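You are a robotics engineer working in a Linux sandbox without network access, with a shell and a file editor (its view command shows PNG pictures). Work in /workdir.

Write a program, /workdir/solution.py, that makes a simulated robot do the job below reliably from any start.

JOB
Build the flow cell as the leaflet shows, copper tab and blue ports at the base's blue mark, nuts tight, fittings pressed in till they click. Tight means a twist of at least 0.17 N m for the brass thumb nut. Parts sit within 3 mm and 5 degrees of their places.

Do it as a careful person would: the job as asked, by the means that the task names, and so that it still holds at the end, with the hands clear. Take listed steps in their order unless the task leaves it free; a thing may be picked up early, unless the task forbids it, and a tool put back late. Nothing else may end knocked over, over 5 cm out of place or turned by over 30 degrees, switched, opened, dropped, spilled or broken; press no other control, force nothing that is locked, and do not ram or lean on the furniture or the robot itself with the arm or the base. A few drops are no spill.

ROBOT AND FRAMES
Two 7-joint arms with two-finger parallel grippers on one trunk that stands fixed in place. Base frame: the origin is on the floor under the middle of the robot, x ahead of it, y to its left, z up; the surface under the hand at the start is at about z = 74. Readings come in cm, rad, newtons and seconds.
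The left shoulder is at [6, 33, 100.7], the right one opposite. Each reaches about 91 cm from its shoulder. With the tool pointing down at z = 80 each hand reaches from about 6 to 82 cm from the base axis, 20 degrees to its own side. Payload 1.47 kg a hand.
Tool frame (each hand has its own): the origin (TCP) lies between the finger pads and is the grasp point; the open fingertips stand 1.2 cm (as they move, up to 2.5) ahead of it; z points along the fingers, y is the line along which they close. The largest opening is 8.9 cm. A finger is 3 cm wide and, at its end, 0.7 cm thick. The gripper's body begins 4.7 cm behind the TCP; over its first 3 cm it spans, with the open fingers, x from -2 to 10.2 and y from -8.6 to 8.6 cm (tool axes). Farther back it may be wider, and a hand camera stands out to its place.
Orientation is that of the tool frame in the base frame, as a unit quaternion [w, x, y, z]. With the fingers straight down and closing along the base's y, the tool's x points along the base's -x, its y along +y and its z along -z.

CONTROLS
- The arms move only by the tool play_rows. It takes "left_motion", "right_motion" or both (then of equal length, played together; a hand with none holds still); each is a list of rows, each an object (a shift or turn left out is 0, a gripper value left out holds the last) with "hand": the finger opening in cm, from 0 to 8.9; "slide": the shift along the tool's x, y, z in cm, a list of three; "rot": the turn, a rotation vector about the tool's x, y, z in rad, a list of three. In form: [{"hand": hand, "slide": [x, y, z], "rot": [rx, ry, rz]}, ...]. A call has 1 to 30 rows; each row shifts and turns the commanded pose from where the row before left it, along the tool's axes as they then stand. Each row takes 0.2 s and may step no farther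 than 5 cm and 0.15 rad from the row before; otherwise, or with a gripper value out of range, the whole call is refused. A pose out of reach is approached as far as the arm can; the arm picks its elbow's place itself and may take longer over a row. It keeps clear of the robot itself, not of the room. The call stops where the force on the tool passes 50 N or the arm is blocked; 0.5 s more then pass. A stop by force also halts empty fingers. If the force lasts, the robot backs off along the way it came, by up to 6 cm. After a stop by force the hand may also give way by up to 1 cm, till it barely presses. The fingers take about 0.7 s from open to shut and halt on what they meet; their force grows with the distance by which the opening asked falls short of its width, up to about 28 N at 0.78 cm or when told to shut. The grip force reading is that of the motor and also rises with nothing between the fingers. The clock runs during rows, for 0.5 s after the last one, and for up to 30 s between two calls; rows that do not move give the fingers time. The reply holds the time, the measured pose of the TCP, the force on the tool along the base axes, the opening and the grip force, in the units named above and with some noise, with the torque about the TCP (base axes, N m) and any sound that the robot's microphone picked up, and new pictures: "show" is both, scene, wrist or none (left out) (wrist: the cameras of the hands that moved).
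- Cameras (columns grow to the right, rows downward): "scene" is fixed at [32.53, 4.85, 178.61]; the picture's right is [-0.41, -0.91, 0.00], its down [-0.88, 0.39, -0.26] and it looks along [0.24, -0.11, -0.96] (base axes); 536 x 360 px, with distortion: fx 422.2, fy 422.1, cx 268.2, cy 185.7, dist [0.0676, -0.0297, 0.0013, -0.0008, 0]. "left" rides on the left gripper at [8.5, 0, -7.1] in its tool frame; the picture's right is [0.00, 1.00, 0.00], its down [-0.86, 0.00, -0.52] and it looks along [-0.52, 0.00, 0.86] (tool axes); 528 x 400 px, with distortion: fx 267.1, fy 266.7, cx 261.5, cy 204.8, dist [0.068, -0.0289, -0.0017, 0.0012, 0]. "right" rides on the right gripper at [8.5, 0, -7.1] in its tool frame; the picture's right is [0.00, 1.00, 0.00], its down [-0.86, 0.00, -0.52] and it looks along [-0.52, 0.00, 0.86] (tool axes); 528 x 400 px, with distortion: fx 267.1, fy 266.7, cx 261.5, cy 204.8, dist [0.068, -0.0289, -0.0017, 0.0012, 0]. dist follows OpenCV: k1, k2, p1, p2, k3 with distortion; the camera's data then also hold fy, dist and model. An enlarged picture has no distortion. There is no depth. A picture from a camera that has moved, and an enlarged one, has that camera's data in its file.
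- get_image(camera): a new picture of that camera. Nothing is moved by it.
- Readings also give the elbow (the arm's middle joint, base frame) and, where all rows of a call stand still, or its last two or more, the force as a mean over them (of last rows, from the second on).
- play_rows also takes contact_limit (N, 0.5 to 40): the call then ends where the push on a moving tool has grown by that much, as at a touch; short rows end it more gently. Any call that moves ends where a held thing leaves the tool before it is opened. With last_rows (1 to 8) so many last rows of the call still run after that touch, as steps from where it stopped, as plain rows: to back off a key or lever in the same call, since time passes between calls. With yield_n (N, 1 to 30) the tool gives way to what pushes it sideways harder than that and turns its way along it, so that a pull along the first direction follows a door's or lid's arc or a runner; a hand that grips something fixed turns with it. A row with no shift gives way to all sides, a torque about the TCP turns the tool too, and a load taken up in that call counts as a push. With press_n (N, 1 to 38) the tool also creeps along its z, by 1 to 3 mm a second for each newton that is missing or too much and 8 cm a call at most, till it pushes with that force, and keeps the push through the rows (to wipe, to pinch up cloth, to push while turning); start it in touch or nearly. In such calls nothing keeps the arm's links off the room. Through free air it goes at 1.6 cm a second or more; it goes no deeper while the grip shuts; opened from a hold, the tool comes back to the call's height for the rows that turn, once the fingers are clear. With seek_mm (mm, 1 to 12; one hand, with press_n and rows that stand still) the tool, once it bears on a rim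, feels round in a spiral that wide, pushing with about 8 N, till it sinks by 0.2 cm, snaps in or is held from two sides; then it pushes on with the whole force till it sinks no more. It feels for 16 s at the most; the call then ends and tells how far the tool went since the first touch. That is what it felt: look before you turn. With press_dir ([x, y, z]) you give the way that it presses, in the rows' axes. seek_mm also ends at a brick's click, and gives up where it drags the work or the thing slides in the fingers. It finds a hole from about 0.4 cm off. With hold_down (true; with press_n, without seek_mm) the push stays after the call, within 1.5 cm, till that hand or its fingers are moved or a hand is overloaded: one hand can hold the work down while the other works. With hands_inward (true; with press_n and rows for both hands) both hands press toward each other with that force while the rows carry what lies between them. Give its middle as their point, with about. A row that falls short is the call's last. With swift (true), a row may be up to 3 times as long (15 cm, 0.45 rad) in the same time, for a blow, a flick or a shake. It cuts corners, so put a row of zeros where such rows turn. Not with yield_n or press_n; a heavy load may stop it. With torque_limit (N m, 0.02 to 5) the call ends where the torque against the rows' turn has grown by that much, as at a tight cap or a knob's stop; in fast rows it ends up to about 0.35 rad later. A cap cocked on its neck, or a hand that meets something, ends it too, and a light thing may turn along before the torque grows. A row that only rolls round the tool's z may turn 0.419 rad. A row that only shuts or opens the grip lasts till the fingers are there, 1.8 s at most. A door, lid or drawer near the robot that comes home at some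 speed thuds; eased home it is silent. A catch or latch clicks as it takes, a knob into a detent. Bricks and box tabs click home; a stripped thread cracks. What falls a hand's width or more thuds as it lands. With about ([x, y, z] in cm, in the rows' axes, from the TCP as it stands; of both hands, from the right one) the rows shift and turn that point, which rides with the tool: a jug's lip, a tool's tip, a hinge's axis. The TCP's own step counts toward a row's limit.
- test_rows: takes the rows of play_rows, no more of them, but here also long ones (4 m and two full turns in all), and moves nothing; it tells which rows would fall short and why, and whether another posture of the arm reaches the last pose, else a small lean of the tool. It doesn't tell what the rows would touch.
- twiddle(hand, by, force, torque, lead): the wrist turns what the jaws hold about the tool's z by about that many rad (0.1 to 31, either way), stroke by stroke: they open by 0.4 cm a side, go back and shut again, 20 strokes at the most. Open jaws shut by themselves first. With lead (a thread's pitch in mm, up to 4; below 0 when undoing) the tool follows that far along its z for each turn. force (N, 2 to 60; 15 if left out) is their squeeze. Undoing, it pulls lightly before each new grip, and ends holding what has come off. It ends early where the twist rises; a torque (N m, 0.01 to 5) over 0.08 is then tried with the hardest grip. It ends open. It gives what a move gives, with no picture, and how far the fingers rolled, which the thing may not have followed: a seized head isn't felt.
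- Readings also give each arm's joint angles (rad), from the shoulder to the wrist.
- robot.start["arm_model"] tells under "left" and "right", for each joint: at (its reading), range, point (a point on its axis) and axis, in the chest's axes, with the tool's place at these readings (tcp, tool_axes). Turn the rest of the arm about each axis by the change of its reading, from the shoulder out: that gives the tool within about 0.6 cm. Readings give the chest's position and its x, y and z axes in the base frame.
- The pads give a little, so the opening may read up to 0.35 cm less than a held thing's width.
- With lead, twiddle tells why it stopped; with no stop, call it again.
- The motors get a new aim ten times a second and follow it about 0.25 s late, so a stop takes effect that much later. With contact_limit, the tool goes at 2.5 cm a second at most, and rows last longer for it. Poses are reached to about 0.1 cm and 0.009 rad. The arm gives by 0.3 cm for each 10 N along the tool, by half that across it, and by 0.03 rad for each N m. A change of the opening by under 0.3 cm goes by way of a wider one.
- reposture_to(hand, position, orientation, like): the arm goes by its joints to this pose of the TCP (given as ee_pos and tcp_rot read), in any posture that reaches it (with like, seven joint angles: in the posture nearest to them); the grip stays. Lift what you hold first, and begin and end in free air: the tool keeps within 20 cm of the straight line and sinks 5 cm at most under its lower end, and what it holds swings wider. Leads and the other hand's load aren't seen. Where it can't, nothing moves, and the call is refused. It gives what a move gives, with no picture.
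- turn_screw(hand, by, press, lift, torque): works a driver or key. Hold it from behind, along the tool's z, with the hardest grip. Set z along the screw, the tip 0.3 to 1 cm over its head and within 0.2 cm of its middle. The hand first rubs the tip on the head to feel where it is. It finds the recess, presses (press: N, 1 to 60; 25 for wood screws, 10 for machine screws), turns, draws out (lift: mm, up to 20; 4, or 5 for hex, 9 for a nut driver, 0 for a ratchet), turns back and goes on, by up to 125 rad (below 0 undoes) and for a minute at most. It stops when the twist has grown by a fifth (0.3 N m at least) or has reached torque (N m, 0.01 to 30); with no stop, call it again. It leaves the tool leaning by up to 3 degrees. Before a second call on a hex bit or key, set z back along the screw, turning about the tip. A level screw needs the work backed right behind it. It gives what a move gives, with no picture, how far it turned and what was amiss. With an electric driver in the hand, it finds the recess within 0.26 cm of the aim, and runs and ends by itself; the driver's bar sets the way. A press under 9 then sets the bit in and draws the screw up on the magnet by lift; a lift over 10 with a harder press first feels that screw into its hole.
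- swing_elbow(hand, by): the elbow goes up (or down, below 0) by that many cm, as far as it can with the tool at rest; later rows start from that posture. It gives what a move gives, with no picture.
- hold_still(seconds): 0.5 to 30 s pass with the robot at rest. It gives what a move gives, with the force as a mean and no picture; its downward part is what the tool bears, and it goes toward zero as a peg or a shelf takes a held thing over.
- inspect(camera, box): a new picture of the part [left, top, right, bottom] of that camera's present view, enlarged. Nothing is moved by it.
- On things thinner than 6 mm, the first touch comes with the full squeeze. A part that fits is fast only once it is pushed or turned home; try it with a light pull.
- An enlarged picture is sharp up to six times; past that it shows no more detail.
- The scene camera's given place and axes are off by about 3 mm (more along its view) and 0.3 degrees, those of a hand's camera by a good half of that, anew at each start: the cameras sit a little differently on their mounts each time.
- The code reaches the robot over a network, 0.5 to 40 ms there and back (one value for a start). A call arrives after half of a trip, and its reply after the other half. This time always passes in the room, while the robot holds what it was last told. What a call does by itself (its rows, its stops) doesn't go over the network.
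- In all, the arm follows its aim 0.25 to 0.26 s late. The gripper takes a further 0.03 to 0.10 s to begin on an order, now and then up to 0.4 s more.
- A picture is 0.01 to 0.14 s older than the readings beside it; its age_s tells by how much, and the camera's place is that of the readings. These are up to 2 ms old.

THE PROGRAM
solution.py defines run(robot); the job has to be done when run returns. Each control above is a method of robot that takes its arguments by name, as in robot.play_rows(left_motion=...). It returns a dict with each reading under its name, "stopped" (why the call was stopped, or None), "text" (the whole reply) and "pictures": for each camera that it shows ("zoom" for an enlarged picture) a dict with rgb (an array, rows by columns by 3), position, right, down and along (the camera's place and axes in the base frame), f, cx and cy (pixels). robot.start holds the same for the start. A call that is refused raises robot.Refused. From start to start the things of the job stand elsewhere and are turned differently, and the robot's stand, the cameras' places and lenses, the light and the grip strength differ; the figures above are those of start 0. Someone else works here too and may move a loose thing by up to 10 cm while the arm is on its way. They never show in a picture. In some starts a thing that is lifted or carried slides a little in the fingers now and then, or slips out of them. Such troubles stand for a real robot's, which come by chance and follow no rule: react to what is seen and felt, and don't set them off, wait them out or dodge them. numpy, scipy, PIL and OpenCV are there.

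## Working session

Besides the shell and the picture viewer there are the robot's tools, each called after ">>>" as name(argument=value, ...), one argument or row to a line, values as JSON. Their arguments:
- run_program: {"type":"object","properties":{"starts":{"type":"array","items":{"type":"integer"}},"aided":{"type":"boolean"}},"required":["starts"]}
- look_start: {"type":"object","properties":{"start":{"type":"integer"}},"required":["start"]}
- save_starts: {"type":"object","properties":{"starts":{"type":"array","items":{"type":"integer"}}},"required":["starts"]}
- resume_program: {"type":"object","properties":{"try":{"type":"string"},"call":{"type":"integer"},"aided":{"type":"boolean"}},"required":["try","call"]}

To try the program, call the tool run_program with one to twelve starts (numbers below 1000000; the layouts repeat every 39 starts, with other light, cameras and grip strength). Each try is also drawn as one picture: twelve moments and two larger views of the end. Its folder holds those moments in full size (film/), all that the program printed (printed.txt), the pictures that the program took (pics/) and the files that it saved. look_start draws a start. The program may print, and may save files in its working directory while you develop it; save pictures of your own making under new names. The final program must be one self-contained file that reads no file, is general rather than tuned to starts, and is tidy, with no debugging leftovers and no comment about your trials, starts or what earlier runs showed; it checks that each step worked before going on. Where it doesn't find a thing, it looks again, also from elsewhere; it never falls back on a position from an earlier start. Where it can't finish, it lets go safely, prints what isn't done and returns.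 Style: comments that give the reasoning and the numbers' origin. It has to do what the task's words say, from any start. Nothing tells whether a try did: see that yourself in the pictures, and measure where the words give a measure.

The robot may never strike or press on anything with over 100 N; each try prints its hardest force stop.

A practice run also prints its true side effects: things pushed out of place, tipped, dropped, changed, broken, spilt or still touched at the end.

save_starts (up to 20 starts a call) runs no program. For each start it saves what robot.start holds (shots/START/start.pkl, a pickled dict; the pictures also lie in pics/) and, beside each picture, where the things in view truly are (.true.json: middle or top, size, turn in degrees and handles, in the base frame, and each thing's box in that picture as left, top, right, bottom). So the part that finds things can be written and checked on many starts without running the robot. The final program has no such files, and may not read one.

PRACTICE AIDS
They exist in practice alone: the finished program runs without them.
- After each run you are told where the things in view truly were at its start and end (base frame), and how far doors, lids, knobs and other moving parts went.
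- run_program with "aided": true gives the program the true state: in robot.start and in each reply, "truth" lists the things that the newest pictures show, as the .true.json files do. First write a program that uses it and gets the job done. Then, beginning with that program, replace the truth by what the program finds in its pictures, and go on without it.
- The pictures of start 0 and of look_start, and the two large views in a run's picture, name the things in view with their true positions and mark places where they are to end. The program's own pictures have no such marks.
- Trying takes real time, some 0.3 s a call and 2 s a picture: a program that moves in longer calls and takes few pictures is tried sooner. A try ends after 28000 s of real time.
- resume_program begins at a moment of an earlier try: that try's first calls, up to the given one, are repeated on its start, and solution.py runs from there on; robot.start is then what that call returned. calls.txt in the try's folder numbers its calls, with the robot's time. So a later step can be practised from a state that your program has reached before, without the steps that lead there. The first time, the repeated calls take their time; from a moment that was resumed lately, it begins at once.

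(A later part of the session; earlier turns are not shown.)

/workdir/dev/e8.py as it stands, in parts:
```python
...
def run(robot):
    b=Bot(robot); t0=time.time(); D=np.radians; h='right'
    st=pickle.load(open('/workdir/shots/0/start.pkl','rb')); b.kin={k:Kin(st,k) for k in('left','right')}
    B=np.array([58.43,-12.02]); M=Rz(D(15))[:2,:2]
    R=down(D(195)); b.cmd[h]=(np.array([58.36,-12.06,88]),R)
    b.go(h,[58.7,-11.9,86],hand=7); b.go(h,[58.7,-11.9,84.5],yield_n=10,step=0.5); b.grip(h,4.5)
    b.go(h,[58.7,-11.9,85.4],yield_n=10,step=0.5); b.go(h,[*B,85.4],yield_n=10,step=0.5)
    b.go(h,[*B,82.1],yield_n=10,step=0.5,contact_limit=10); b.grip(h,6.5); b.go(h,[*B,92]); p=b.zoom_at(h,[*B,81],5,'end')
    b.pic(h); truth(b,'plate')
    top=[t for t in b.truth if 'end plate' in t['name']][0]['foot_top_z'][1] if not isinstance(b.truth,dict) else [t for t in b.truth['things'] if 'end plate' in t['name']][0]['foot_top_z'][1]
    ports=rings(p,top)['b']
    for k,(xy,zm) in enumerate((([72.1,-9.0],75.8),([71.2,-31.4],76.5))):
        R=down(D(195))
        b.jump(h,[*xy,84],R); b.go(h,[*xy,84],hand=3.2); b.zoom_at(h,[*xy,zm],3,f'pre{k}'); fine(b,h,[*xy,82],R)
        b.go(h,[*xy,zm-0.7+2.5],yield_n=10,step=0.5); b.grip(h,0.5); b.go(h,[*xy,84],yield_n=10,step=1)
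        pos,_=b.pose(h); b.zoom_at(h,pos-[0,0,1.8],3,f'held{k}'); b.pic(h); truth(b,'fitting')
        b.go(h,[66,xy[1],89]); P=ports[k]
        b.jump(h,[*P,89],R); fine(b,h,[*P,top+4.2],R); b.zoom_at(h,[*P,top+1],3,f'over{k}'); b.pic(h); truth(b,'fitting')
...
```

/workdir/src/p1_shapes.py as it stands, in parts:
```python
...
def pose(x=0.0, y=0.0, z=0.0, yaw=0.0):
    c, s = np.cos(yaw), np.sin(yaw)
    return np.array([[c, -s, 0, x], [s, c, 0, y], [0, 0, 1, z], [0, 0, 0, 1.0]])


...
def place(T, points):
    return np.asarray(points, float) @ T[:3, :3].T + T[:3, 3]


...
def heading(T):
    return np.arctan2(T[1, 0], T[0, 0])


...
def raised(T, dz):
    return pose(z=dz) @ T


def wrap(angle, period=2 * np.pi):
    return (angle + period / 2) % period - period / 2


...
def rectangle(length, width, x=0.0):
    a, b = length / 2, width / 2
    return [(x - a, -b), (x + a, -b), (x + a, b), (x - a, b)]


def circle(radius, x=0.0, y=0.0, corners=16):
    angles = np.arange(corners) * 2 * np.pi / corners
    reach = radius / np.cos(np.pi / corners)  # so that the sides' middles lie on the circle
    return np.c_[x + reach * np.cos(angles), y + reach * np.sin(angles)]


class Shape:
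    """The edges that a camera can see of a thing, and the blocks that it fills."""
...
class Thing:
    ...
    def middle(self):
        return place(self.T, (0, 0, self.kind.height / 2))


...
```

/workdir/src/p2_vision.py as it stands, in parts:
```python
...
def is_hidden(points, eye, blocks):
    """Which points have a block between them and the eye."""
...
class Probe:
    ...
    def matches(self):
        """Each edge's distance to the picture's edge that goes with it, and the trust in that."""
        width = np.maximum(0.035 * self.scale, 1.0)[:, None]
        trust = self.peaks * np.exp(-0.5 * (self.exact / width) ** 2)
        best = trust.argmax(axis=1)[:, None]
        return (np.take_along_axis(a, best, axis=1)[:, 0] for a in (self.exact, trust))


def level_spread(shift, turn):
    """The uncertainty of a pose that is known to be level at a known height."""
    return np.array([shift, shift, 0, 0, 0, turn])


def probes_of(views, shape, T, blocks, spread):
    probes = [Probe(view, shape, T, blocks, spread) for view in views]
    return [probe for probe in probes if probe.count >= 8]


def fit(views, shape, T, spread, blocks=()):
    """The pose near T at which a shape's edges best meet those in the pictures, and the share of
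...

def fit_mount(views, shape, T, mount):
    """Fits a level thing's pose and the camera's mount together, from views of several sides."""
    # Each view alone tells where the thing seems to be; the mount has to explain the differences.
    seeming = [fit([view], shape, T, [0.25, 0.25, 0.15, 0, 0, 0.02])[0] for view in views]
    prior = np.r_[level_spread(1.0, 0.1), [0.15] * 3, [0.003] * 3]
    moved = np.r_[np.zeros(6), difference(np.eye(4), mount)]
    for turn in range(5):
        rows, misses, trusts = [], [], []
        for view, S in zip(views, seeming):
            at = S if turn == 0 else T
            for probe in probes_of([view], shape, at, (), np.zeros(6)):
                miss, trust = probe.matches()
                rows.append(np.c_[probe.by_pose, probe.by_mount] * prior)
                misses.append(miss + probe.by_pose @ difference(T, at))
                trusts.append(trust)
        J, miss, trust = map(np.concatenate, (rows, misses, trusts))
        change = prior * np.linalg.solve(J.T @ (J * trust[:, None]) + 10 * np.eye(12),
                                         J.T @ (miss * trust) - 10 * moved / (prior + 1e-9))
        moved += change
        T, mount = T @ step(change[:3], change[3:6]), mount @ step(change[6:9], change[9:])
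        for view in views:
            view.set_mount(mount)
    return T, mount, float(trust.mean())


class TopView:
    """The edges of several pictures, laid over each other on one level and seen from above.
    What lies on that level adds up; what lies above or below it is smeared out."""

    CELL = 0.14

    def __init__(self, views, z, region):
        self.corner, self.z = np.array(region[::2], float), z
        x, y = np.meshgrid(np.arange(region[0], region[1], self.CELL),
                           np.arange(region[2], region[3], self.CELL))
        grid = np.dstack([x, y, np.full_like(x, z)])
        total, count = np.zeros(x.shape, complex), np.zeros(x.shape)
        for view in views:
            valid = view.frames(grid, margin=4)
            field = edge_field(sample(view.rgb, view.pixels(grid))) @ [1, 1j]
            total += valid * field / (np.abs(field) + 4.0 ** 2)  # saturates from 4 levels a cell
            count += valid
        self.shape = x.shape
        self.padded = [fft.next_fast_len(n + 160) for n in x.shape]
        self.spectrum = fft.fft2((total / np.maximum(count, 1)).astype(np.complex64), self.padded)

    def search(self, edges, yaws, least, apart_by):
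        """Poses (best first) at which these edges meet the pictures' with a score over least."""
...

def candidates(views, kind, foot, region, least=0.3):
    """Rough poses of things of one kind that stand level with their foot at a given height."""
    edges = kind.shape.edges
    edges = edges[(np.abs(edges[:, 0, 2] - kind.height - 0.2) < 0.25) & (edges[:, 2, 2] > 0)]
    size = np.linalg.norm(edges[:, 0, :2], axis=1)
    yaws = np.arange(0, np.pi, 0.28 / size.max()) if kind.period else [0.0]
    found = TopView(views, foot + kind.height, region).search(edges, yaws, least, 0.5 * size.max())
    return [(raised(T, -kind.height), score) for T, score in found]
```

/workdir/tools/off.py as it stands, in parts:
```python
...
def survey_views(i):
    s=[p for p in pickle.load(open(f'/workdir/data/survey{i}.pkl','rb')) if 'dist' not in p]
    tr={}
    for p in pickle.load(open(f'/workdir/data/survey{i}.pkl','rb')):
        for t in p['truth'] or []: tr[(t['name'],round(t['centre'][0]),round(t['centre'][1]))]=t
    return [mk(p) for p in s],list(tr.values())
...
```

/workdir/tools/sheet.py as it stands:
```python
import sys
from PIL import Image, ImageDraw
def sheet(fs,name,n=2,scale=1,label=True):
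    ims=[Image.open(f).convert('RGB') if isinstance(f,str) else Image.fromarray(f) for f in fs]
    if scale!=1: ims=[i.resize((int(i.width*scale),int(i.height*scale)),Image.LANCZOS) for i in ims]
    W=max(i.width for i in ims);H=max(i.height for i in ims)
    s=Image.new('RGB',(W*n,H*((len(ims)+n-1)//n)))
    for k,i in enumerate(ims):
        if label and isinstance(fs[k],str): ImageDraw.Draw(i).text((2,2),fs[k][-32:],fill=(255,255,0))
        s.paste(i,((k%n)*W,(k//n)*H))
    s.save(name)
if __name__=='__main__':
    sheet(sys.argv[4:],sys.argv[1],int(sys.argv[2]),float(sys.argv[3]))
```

View /workdir/pics/a.png

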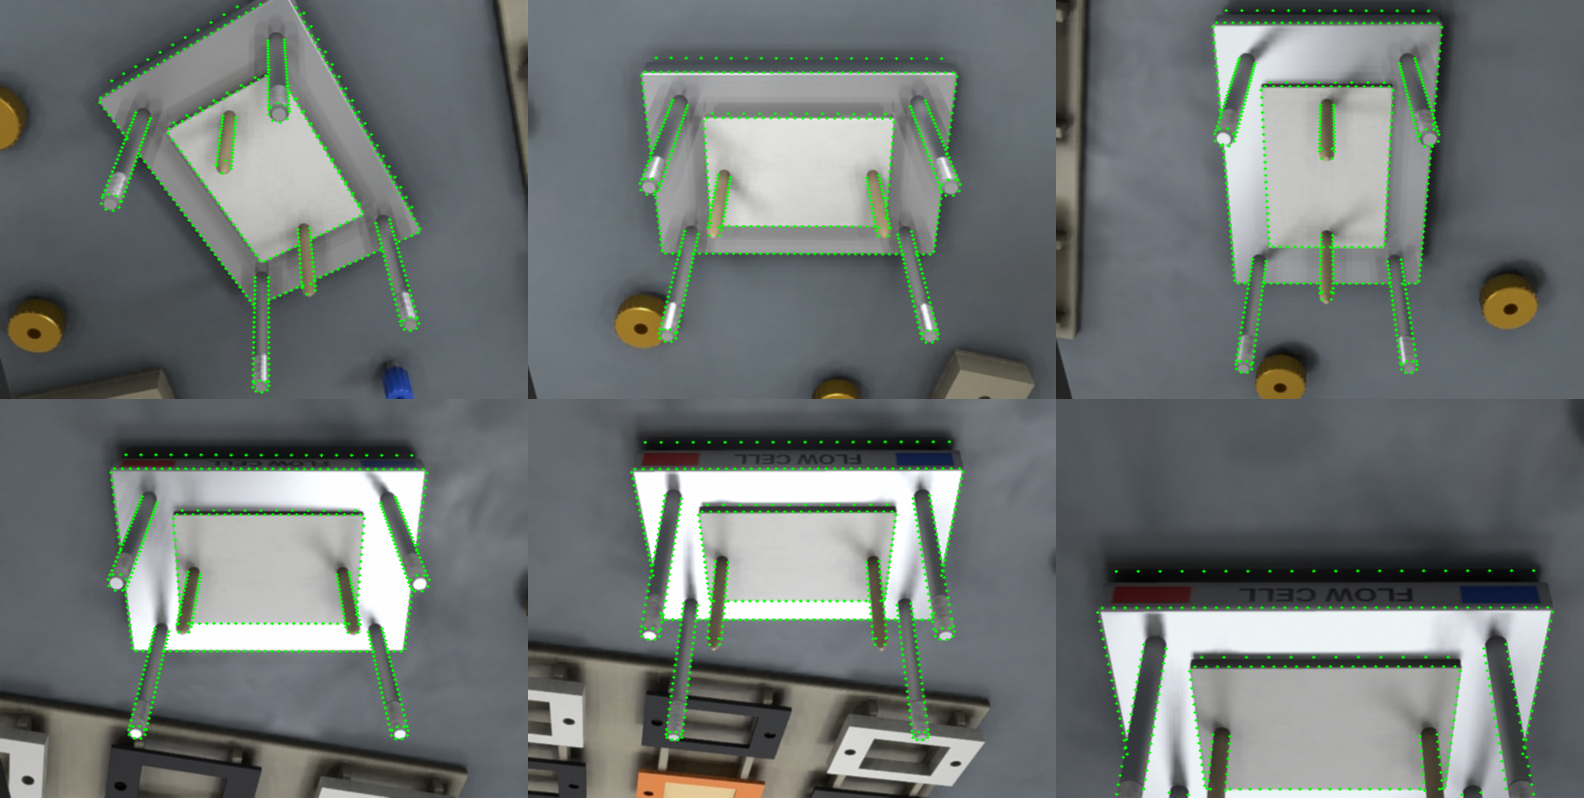

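```bash
cd /workdir; python3 - <<'E'
s=open('src/p2_vision.py').read()
s=s.replace('''    CELL = 0.14

    def __init__(self, views, z, region):
        self.corner, self.z = np.array(region[::2], float), z
        x, y = np.meshgrid(np.arange(region[0], region[1], self.CELL),
                           np.arange(region[2], region[3], self.CELL))
''','''    def __init__(self, views, z, region, cell):
        self.corner, self.z, self.cell = np.array(region[::2], float), z, cell
        x, y = np.meshgrid(np.arange(*region[:2], cell), np.arange(*region[2:], cell))
''')
s=s.replace("self.CELL","self.cell")
s=s[:s.index('def candidates')]
s=s.replace('''def fit_mount(''','''def evidence(views, shape, T, blocks=()):
    """The share of a shape's visible edges that the pictures show at just this pose."""
    trust = [probe.matches()[1] for probe in probes_of(views, shape, T, blocks, np.zeros(6))]
    return float(np.concatenate(trust).mean()) if trust else 0.0


def fit_mount(''')
s=s.replace("        return (np.take_along_axis(a, best, axis=1)[:, 0] for a in (self.exact, trust))","        return [np.take_along_axis(a, best, axis=1)[:, 0] for a in (self.exact, trust)]")
s=s.rstrip()+'\n'
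open('src/p2_vision.py','w').write(s)
E
cat > src/p3_finding.py <<'E'


# ---------------------------------------------------------------------------------------------
# Finding the things
# ---------------------------------------------------------------------------------------------

WORK_AREA = (27, 98, -62, 31)  # the bench from its front edge to the leaflet, wall to yellow tape


def blocks_of(things):
    return [block for thing in things for block in thing.blocks()]


def patch(x, y, z, size=(0.3, 0.3, 0)):
    """A small grid of points at which to take a colour."""
    return np.array([x, y, z]) + np.array(list(itertools.product((-1, 0, 1), repeat=3))) * size


def is_coloured(rgb, name):
    """Colours relative to the grey of the bench, so that light and colour cast drop out."""
    r, g, b = np.moveaxis(rgb, -1, 0)
    if name == 'red':
        return (r > 2.0 * g) & (r > 2.0 * b) & (g < 1.4 * b) & (r > 0.4)
    if name == 'blue':
        return (b > 1.7 * r) & (b > 1.35 * g) & (b > 0.35)
    return r > 1.55 * b  # 'warm': brass, copper and the membrane's orange rim


def silhouette(view, blocks, corner, size, fine=3):
    """The share of each pixel of a part of the picture that some blocks would cover."""
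    angles = (np.arange(12) + 0.5) * np.pi / 6
    around = np.c_[np.cos(angles), np.sin(angles)]
    image = np.zeros((size[1] * fine, size[0] * fine), np.uint8)
    for B, half, rounded in blocks:
        ring = np.sign(around) * (half[:2] - rounded) + rounded * around
        points = np.concatenate([np.c_[ring, np.full(12, z)] for z in (-half[2], half[2])])
        pixels = (view.pixels(place(B, points)) - corner + 0.5) * fine - 0.5
        cv2.fillConvexPoly(image, cv2.convexHull(np.rint(pixels).astype(np.int32)), 255)
    return cv2.resize(image, tuple(size), interpolation=cv2.INTER_AREA) / 255


class Finder:
    """Finds things in a set of pictures.  What it has found hides and excludes what it seeks next."""

    def __init__(self, views, grey, known=()):
        self.views, self.grey, self.known = views, grey, list(known)

    def colour(self, points):
        seen = [view.colour(points, blocks_of(self.known)) for view in self.views]
        seen = [rgb for rgb in seen if rgb is not None]
        return np.median(seen, axis=0) / self.grey if seen else np.ones(3)

    def is_taken(self, point):
        """Whether a point lies over or under something that is already known."""
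        solid = blocks_of(thing for thing in self.known if thing.kind not in (SLOT, HOLDER))
        return is_hidden(np.array([[*point[:2], TABLE]]), np.r_[point[:2], 200], solid)[0]

    def candidates(self, kind, foot, least, most):
        """Things of one kind that stand level with their foot at a given height, best first."""
        edges = kind.shape.edges
        edges = edges[(np.abs(edges[:, 0, 2] - kind.height - 0.2) < 0.25) & (edges[:, 2, 2] > 0)]
        size = np.linalg.norm(edges[:, 0, :2], axis=1).max()
        cell = max(0.14, size / 32)
        yaws = np.arange(0, np.pi, 2 * cell / size) if kind.period else [0.0]
        top = TopView(self.views, foot + kind.height, WORK_AREA, cell)
        poses = [raised(T, -kind.height) for T, _ in top.search(edges, yaws, least, size / 2)]
        poses = [T for T in poses if not self.is_taken(T[:3, 3])][:most]
        spread, blocks = level_spread(0.25, 0.04 * (kind.period > 0)), blocks_of(self.known)
        things = [Thing(kind, *fit(self.views, kind.shape, T, spread, blocks)) for T in poses]
        return sorted(things, key=lambda thing: -thing.score)

    def keep(self, things, most):
        """Takes the first of these things that do not share a place."""
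        kept = []
        for thing in things:
            if len(kept) < most and not self.is_taken(thing.middle()):
                kept.append(thing)
                self.known.append(thing)
        return kept

    def foot_line(self, length, yaw, region):
        """The nearest long straight edge on the bench; the ones behind it lie on what stands there."""
        edges = Shape().rim([(0, -length / 2), (0, length / 2)], 0).edges
        top = TopView(self.views, TABLE + 0.2, region, 0.2)
        lines = top.search(edges, yaw + np.arange(-12, 12.1, 0.5) * DEG, 0.3, 0.3)
        strong = [T for T, score in lines if score > 0.75 * lines[0][1]]
        return sorted(strong, key=lambda T: T[:2, 3] @ T[:2, 0])

    def wall(self):
        lines = self.foot_line(30, -np.pi / 2, (30, 80, -72, -42))
        return self.keep([Thing(WALL, T @ pose(yaw=np.pi / 2)) for T in lines], 1)

    def leaflet(self):
        lines = self.foot_line(42, 0, (70, 98, -50, 36))
        boards = [Thing(LEAFLET, *fit(self.views, LEAFLET.shape, T, [0.5, 2, 0.2, 0, 0.05, 0.01]))
                  for T in lines[:6]]
        return self.keep(sorted(boards, key=lambda thing: -thing.score), 1)

    def single(self, kind):
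        return self.keep([t for t in self.candidates(kind, TABLE, 0.35, 4) if t.score > 0.4], 1)

    def end_plate(self):
        for thing in self.candidates(END_PLATE, TABLE, 0.35, 4):
            for T in (thing.T, thing.T @ pose(yaw=np.pi)):
                rings = [is_coloured(self.colour(place(T, np.c_[circle(0.78, x, y), [1.4] * 16])), name)
                         for name, x, y in PORTS]
                if sum(rings) >= 3:
                    return self.keep([Thing(END_PLATE, T, thing.score)], 1)
        return []

    def sort_plate(self, T):
        """Tells the five sorts of plate apart by colour, window and tab."""
        def shown(corners):
            return evidence(self.views, Shape().rim(corners, 0.3), T, blocks_of(self.known))

        rgb = self.colour(place(T, np.r_[tuple(patch(x, y, 0.3) for x in (-2.9, 2.9) for y in (-1.5, 1.5))]))
        tabs = [shown(rectangle(2.4, 1.6, x)) for x in (-4.9, 4.9)]
        if rgb.mean() < 0.9:
            return GASKET, T
        if shown(rectangle(*WINDOW)) > 0.4:
            return MEMBRANE if is_coloured(rgb, 'warm') else FRAME, T
        if rgb[0] > 1.15 * rgb[2]:
            return COPPER, T @ pose(yaw=np.pi * (tabs[1] > tabs[0]))
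        return ANODE, T @ pose(yaw=np.pi * (tabs[0] > tabs[1]))

    def plates(self, foot):
        found = []
        for thickness in (0.3, 0.8):  # a frame's top lies higher than that of the others
            for blank in self.candidates(BLANK, foot + thickness - 0.3, 0.4, 14):
                kind, T = self.sort_plate(blank.T)
                if kind.height == thickness:
                    T, score = fit(self.views, kind.shape, raised(T, 0.3 - thickness),
                                   level_spread(0.15, 0.02), blocks_of(self.known))
                    found.append(Thing(kind, T, score))
        return self.keep([t for t in sorted(found, key=lambda t: -t.score) if t.score > 0.55], 9)

    def nuts(self):
        ring = np.c_[circle(0.8), [NUT.height] * 16]
        return self.keep([nut for nut in self.candidates(NUT, TABLE, 0.35, 16) if nut.score > 0.4
                          and is_coloured(self.colour(place(nut.T, ring)), 'warm')], 4)

    def felt(self):
        def is_dark(pad):
            spots = [patch(x, y, 1.0) for x in (-1.2, 0, 1.2) for y in (-0.8, 0.8)]
            return max(self.colour(place(pad.T, spot)).max() for spot in spots) < 0.8

        return self.keep([pad for pad in self.candidates(FELT, TABLE, 0.3, 12)
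                          if pad.score > 0.35 and is_dark(pad)], 1)
E
cat > /tmp/a.py <<'E'
exec(open('/workdir/tools/off.py').read())
NAMES={'base':'cell base','copper cathode':'copper cathode','titanium anode':'titanium anode','gasket':'black gasket','membrane':'orange membrane','flow frame':'white flow frame','felt pad':'carbon felt pad','end plate':'cell end plate','thumb nut':'brass thumb nut'}
for i in map(int,sys.argv[1:]):
    v,tr=survey_views(i); t0=time.time()
    grey=np.median(np.concatenate([x.rgb[::4,::4].reshape(-1,3) for x in v]),axis=0)
    F=Finder(v,grey); w=F.wall(); l=F.leaflet(); F.single(BASE); F.end_plate(); h=F.single(HOLDER); F.plates(75.5); F.nuts(); F.felt()
    out=[]; used=set()
    for t in F.known:
        if t.kind.name not in NAMES: continue
        c=[(np.linalg.norm(t.T[:2,3]-u['centre'][:2]),k) for k,u in enumerate(tr) if u['name']==NAMES[t.kind.name]]
        d,k=min(c) if c else (99,-1)
        dy=wrap(heading(t.T)-tr[k]['yaw']*DEG,np.pi)/DEG if t.kind.period else 0
        if d>1.9 or abs(dy)>5 or (d>0.7 and t.kind not in(COPPER,ANODE)): out.append(f'FALSE {t.kind.name} {t.T[:2,3]} {d:.1f} {dy:.0f} {t.score:.2f}')
        else: used.add(k)
    out+=['MISS '+u['name'] for k,u in enumerate(tr) if k not in used and u['name'] in NAMES.values()]
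    f=lambda L:[(t.T[:2,3].round(1).tolist(),round(heading(t.T)/DEG,1),round(t.score,2)) for t in L]
    print(i,grey.round(),'wall',f(w),'leaf',f(l),'hold',f(h),out,'%.0fs'%(time.time()-t0),flush=True)
    pickle.dump([(t.kind.name,t.T,t.score) for t in F.known],open(f'/workdir/data/known{i}.pkl','wb'))
E
(OMP_NUM_THREADS=1 python3 /tmp/a.py 0 1 2 3 4 5 6 7 8 9 > /tmp/o1 2>&1 & OMP_NUM_THREADS=1 python3 /tmp/a.py 10 11 12 13 14 15 16 17 18 19 > /tmp/o2 2>&1; wait); cat /tmp/o1 /tmp/o2
```

```text
0 [108. 114. 118.] wall [([63.0, -54.8], np.float64(-2.0), 1.0)] leaf [([79.7, -11.3], np.float64(-1.3), 0.9)] hold [([71.1, -29.3], np.float64(90.1), 0.76)] [] 18s
1 [111. 112. 106.] wall [([68.6, -49.8], np.float64(-2.0), 1.0)] leaf [([82.3, -6.9], np.float64(5.8), 0.88)] hold [([76.2, -29.0], np.float64(90.0), 0.84)] [] 18s
2 [125. 135. 145.] wall [([69.8, -49.6], np.float64(-3.0), 1.0)] leaf [([79.5, -8.7], np.float64(0.0), 0.85)] hold [([71.5, -28.8], np.float64(90.0), 0.86)] [] 19s
3 [121. 118. 122.] wall [([69.8, -49.6], np.float64(-3.0), 1.0)] leaf [([80.2, -11.1], np.float64(-0.0), 0.76)] hold [([71.6, -28.8], np.float64(90.2), 0.62)] [] 18s
4 [122. 125. 126.] wall [([64.2, -50.0], np.float64(-2.0), 1.0)] leaf [([79.1, -11.6], np.float64(-1.2), 0.92)] hold [([71.0, -29.2], np.float64(89.9), 0.91)] [] 18s
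5 [102. 106. 109.] wall [([69.8, -49.4], np.float64(-3.0), 1.0)] leaf [([80.5, -6.0], np.float64(-0.7), 0.88)] hold [([71.5, -28.7], np.float64(90.2), 0.58)] [] 16s
6 [133. 131. 128.] wall [([50.4, -49.8], np.float64(-3.0), 1.0)] leaf [([79.2, -6.6], np.float64(-0.6), 0.75)] hold [([71.4, -29.0], np.float64(90.1), 0.77)] ['FALSE titanium anode [49.285 19.174] 22.0 0 0.86', 'MISS copper cathode'] 17s
7 [114. 115. 117.] wall [([70.4, -50.2], np.float64(-2.0), 1.0)] leaf [([78.4, -6.1], np.float64(-0.0), 0.86)] hold [([71.3, -29.3], np.float64(90.0), 0.87)] [] 18s
8 [101. 103. 109.] wall [([60.0, -49.2], np.float64(-2.0), 1.0)] leaf [([78.3, -11.4], np.float64(-0.2), 0.87)] hold [([68.3, -30.7], np.float64(87.1), 0.8)] [] 16s
9 [106. 107. 111.] wall [([63.8, -50.0], np.float64(-2.0), 1.0)] leaf [([79.5, -9.0], np.float64(0.0), 0.85)] hold [([71.5, -29.1], np.float64(90.0), 0.93)] [] 17s
10 [109. 114. 117.] wall [([68.6, -49.6], np.float64(-2.0), 1.0)] leaf [([79.7, -12.9], np.float64(-2.0), 0.88)] hold [([71.6, -28.8], np.float64(90.1), 0.9)] [] 20s
11 [130. 135. 136.] wall [([71.0, -49.6], np.float64(-2.5), 1.0)] leaf [([77.6, -13.8], np.float64(0.6), 0.78)] hold [([71.1, -28.2], np.float64(86.7), 0.56)] [] 18s
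12 [111. 107. 109.] wall [([48.8, -59.0], np.float64(-1.0), 1.0)] leaf [([80.9, -10.5], np.float64(2.5), 0.73)] hold [([76.3, -40.0], np.float64(90.2), 0.84)] [] 17s
13 [111. 121. 134.] wall [([69.2, -49.8], np.float64(-2.0), 1.0)] leaf [([79.3, -9.8], np.float64(2.0), 0.84)] hold [([67.2, -29.5], np.float64(87.2), 0.79)] [] 17s
14 [116. 115. 119.] wall [([61.4, -50.0], np.float64(-2.0), 1.0)] leaf [([81.1, -8.7], np.float64(-0.1), 0.91)] hold [([71.6, -29.1], np.float64(89.9), 0.88)] [] 18s
15 [105. 108. 110.] wall [([69.2, -49.6], np.float64(-2.0), 1.0)] leaf [([84.3, -13.4], np.float64(0.3), 0.66)] hold [([76.2, -28.8], np.float64(90.3), 0.66)] ['MISS cell end plate'] 15s
16 [110. 109. 108.] wall [([45.4, -59.4], np.float64(-2.0), 1.0)] leaf [([79.0, -20.4], np.float64(-3.5), 0.98)] hold [([70.5, -37.7], np.float64(91.7), 0.72)] [] 16s
17 [127. 133. 144.] wall [([66.8, -49.8], np.float64(-3.0), 1.0)] leaf [([80.2, -7.1], np.float64(0.1), 0.87)] hold [([71.4, -29.0], np.float64(90.1), 0.7)] [] 17s
18 [106. 111. 120.] wall [([69.2, -54.6], np.float64(-2.0), 1.0)] leaf [([84.1, -15.2], np.float64(3.4), 0.82)] hold [([76.1, -33.8], np.float64(90.1), 0.8)] [] 17s
19 [87. 87. 90.] wall [([54.2, -49.4], np.float64(-2.0), 1.0)] leaf [([77.5, -9.9], np.float64(0.1), 0.96)] hold [([67.7, -24.9], np.float64(87.8), 0.61)] ['MISS black gasket'] 16s
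```

```bash
cd /workdir; cat > /tmp/b.py <<'E'
exec(open('/workdir/tools/off.py').read())
ims=[]
for i,ks in((6,(3,4,5)),(15,(0,1,5)),(19,(3,4,5))):
    v,tr=survey_views(i); ims+=[np.clip(v[k].rgb,0,255).astype(np.uint8) for k in ks]
sheet(ims,'pics/a.png',3)
E
python3 /tmp/b.py
```

```text
(no output)
```

View /workdir/pics/a.png

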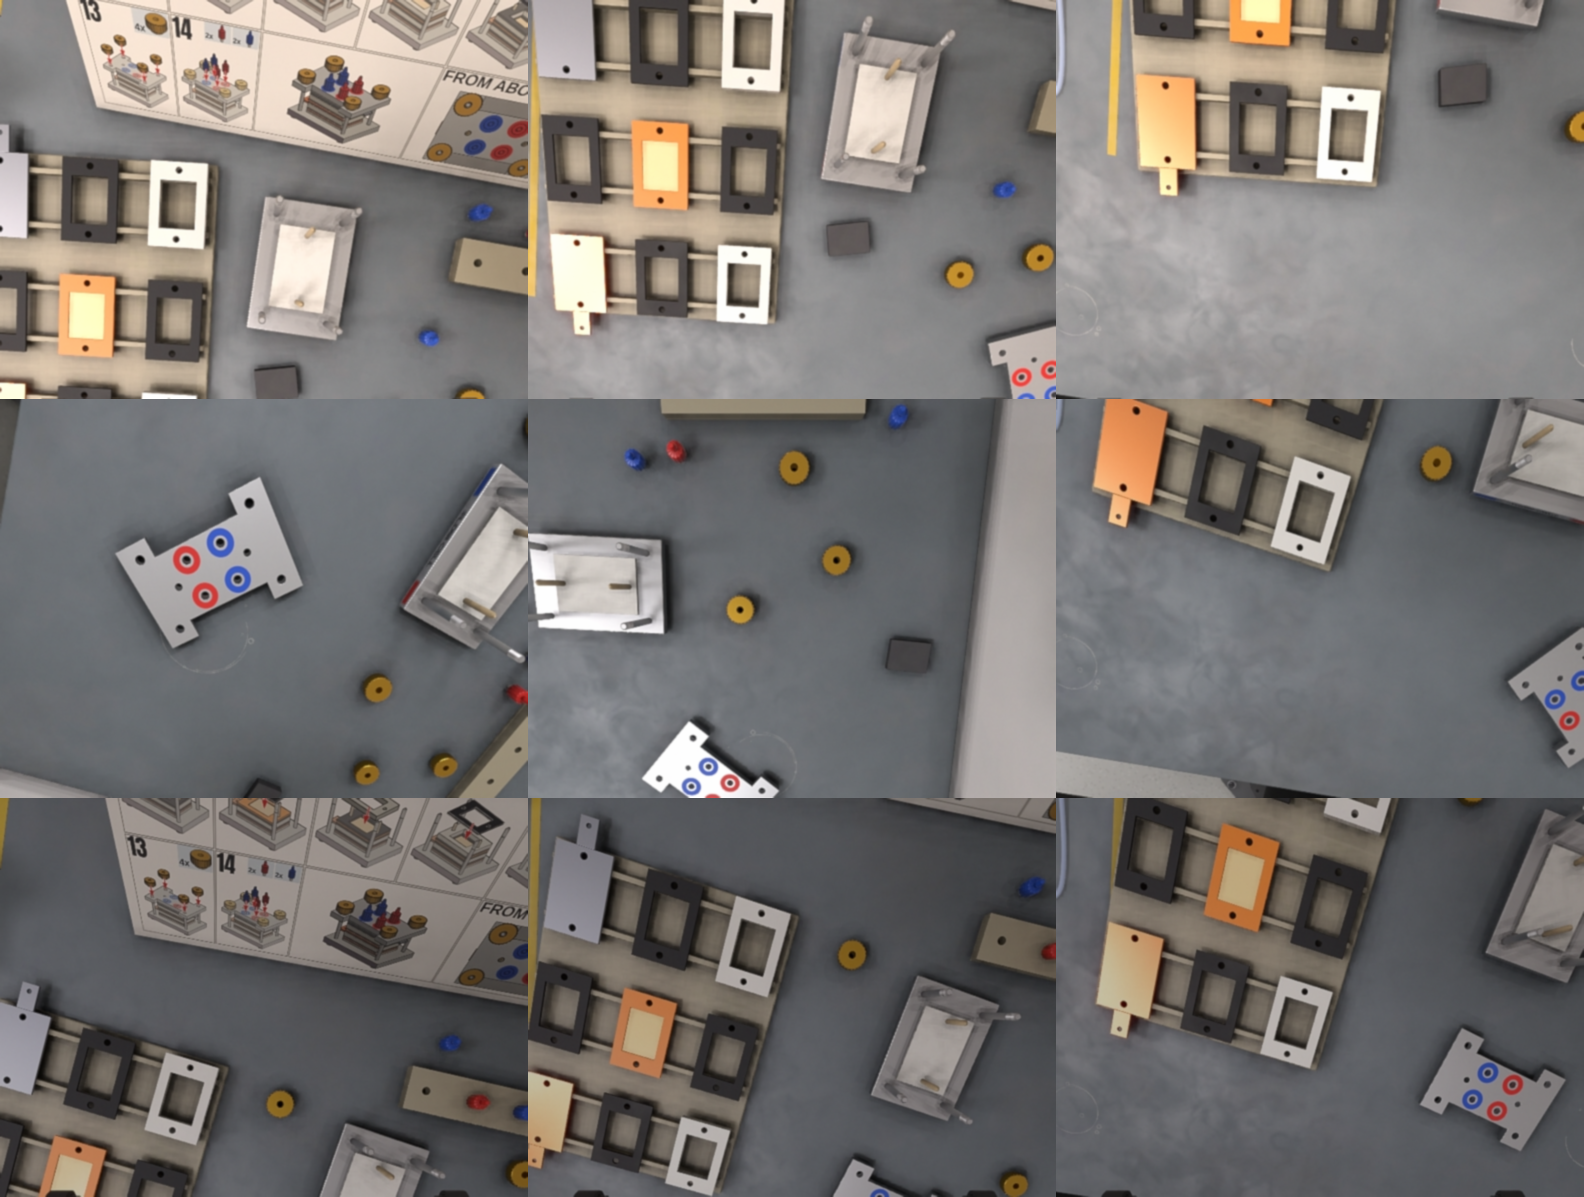

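```bash
cd /workdir; cat > /tmp/b.py <<'E'
exec(open('/workdir/tools/off.py').read())
from collections import defaultdict
S=defaultdict(list)
K={'copper cathode':COPPER,'titanium anode':ANODE,'black gasket':GASKET,'orange membrane':MEMBRANE,'white flow frame':FRAME,'carbon felt pad':FELT,'cell end plate':END_PLATE,'brass thumb nut':NUT}
for i in range(20):
    v,tr=survey_views(i)
    grey=np.median(np.concatenate([x.rgb[::4,::4].reshape(-1,3) for x in v]),axis=0)
    def col(P):
        c=[x.colour(P) for x in v]; c=[x/grey for x in c if x is not None]
        return min(c,key=sum) if c else None
    for u in tr:
        if u['name'] not in K: continue
        k=K[u['name']]; T=pose(*u['centre'][:2],u['foot_top_z'][0],u['yaw']*DEG)
        if k in(COPPER,ANODE):
            if abs(u['yaw'])>90: T=T@pose(x=-1.2)
            else: T=T@pose(x=-1.2)
        T,sc=fit(v,(BLANK if k in(COPPER,ANODE) else k).shape,T,level_spread(0.25,0.03)); S[k.name+' score'].append([sc])
        if k in PLATES:
            c=col(place(T,np.r_[tuple(patch(x,y,k.height) for x in(-2.9,2.9) for y in(-1.5,1.5))]))
            S[k.name+' win'].append([evidence(v,Shape().rim(rectangle(*WINDOW),k.height),T)])
            e=sorted(evidence(v,Shape().rim(rectangle(2.4,1.6,x),k.height),T) for x in(-4.9,4.9)); S[k.name+' tab'].append(e+[e[1]-e[0]])
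        elif k is FELT: c=col(place(T,patch(0,0,1,(1,0.7,0))))
        elif k is NUT: c=col(place(T,np.c_[circle(0.8),[1.6]*16]))
        else:
            for _,x,y in PORTS:
                c=col(place(T,np.c_[circle(0.78,x,y),[1.4]*16])); S['ring'+'rb'[int(c[2]>c[0])]].append([c.mean(),c[0]/c[1],c[0]/c[2],c[2]/c[1]])
            continue
        S[k.name].append([c.mean(),c[0]/c[1],c[0]/c[2],c[2]/c[1]])
for k in sorted(S): print(k,np.min(S[k],0).round(2),np.max(S[k],0).round(2))
E
python3 /tmp/b.py
```

```text
copper cathode [1.28 1.11 1.55 0.57] [1.99 1.66 2.9  0.75]
copper cathode score [0.64] [0.92]
copper cathode tab [0.16 0.66 0.43] [0.27 0.92 0.73]
copper cathode win [0.] [0.]
end plate score [0.54] [0.89]
felt pad [0.48 1.04 1.   0.98] [0.65 1.06 1.08 1.03]
felt pad score [0.6] [0.86]
flow frame [1.68 0.98 0.98 0.92] [2.07 1.06 1.13 1.  ]
flow frame score [0.61] [0.96]
flow frame tab [0.13 0.13 0.  ] [0.26 0.31 0.13]
flow frame win [0.65] [0.99]
gasket [0.35 1.04 0.99 1.  ] [0.58 1.08 1.06 1.05]
gasket score [0.49] [0.87]
gasket tab [0.01 0.13 0.  ] [0.25 0.33 0.25]
gasket win [0.44] [0.9]
membrane [1.15 1.5  2.75 0.39] [1.4  1.8  4.63 0.6 ]
membrane score [0.59] [0.94]
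membrane tab [0.12 0.19 0.  ] [0.26 0.32 0.11]
membrane win [0.55] [0.93]
ringb [0.57 0.62 0.29 1.65] [1.09 0.89 0.54 2.13]
ringr [0.84 2.11 2.07 0.94] [1.13 3.62 3.87 1.02]
thumb nut [0.72 1.31 3.61 0.29] [1.04 1.41 4.85 0.37]
thumb nut score [0.49] [0.9]
titanium anode [1.18 1.   0.94 1.02] [1.73 1.03 1.   1.06]
titanium anode score [0.7] [0.86]
titanium anode tab [0.   0.19 0.19] [0.27 0.89 0.7 ]
titanium anode win [0.] [0.]
```

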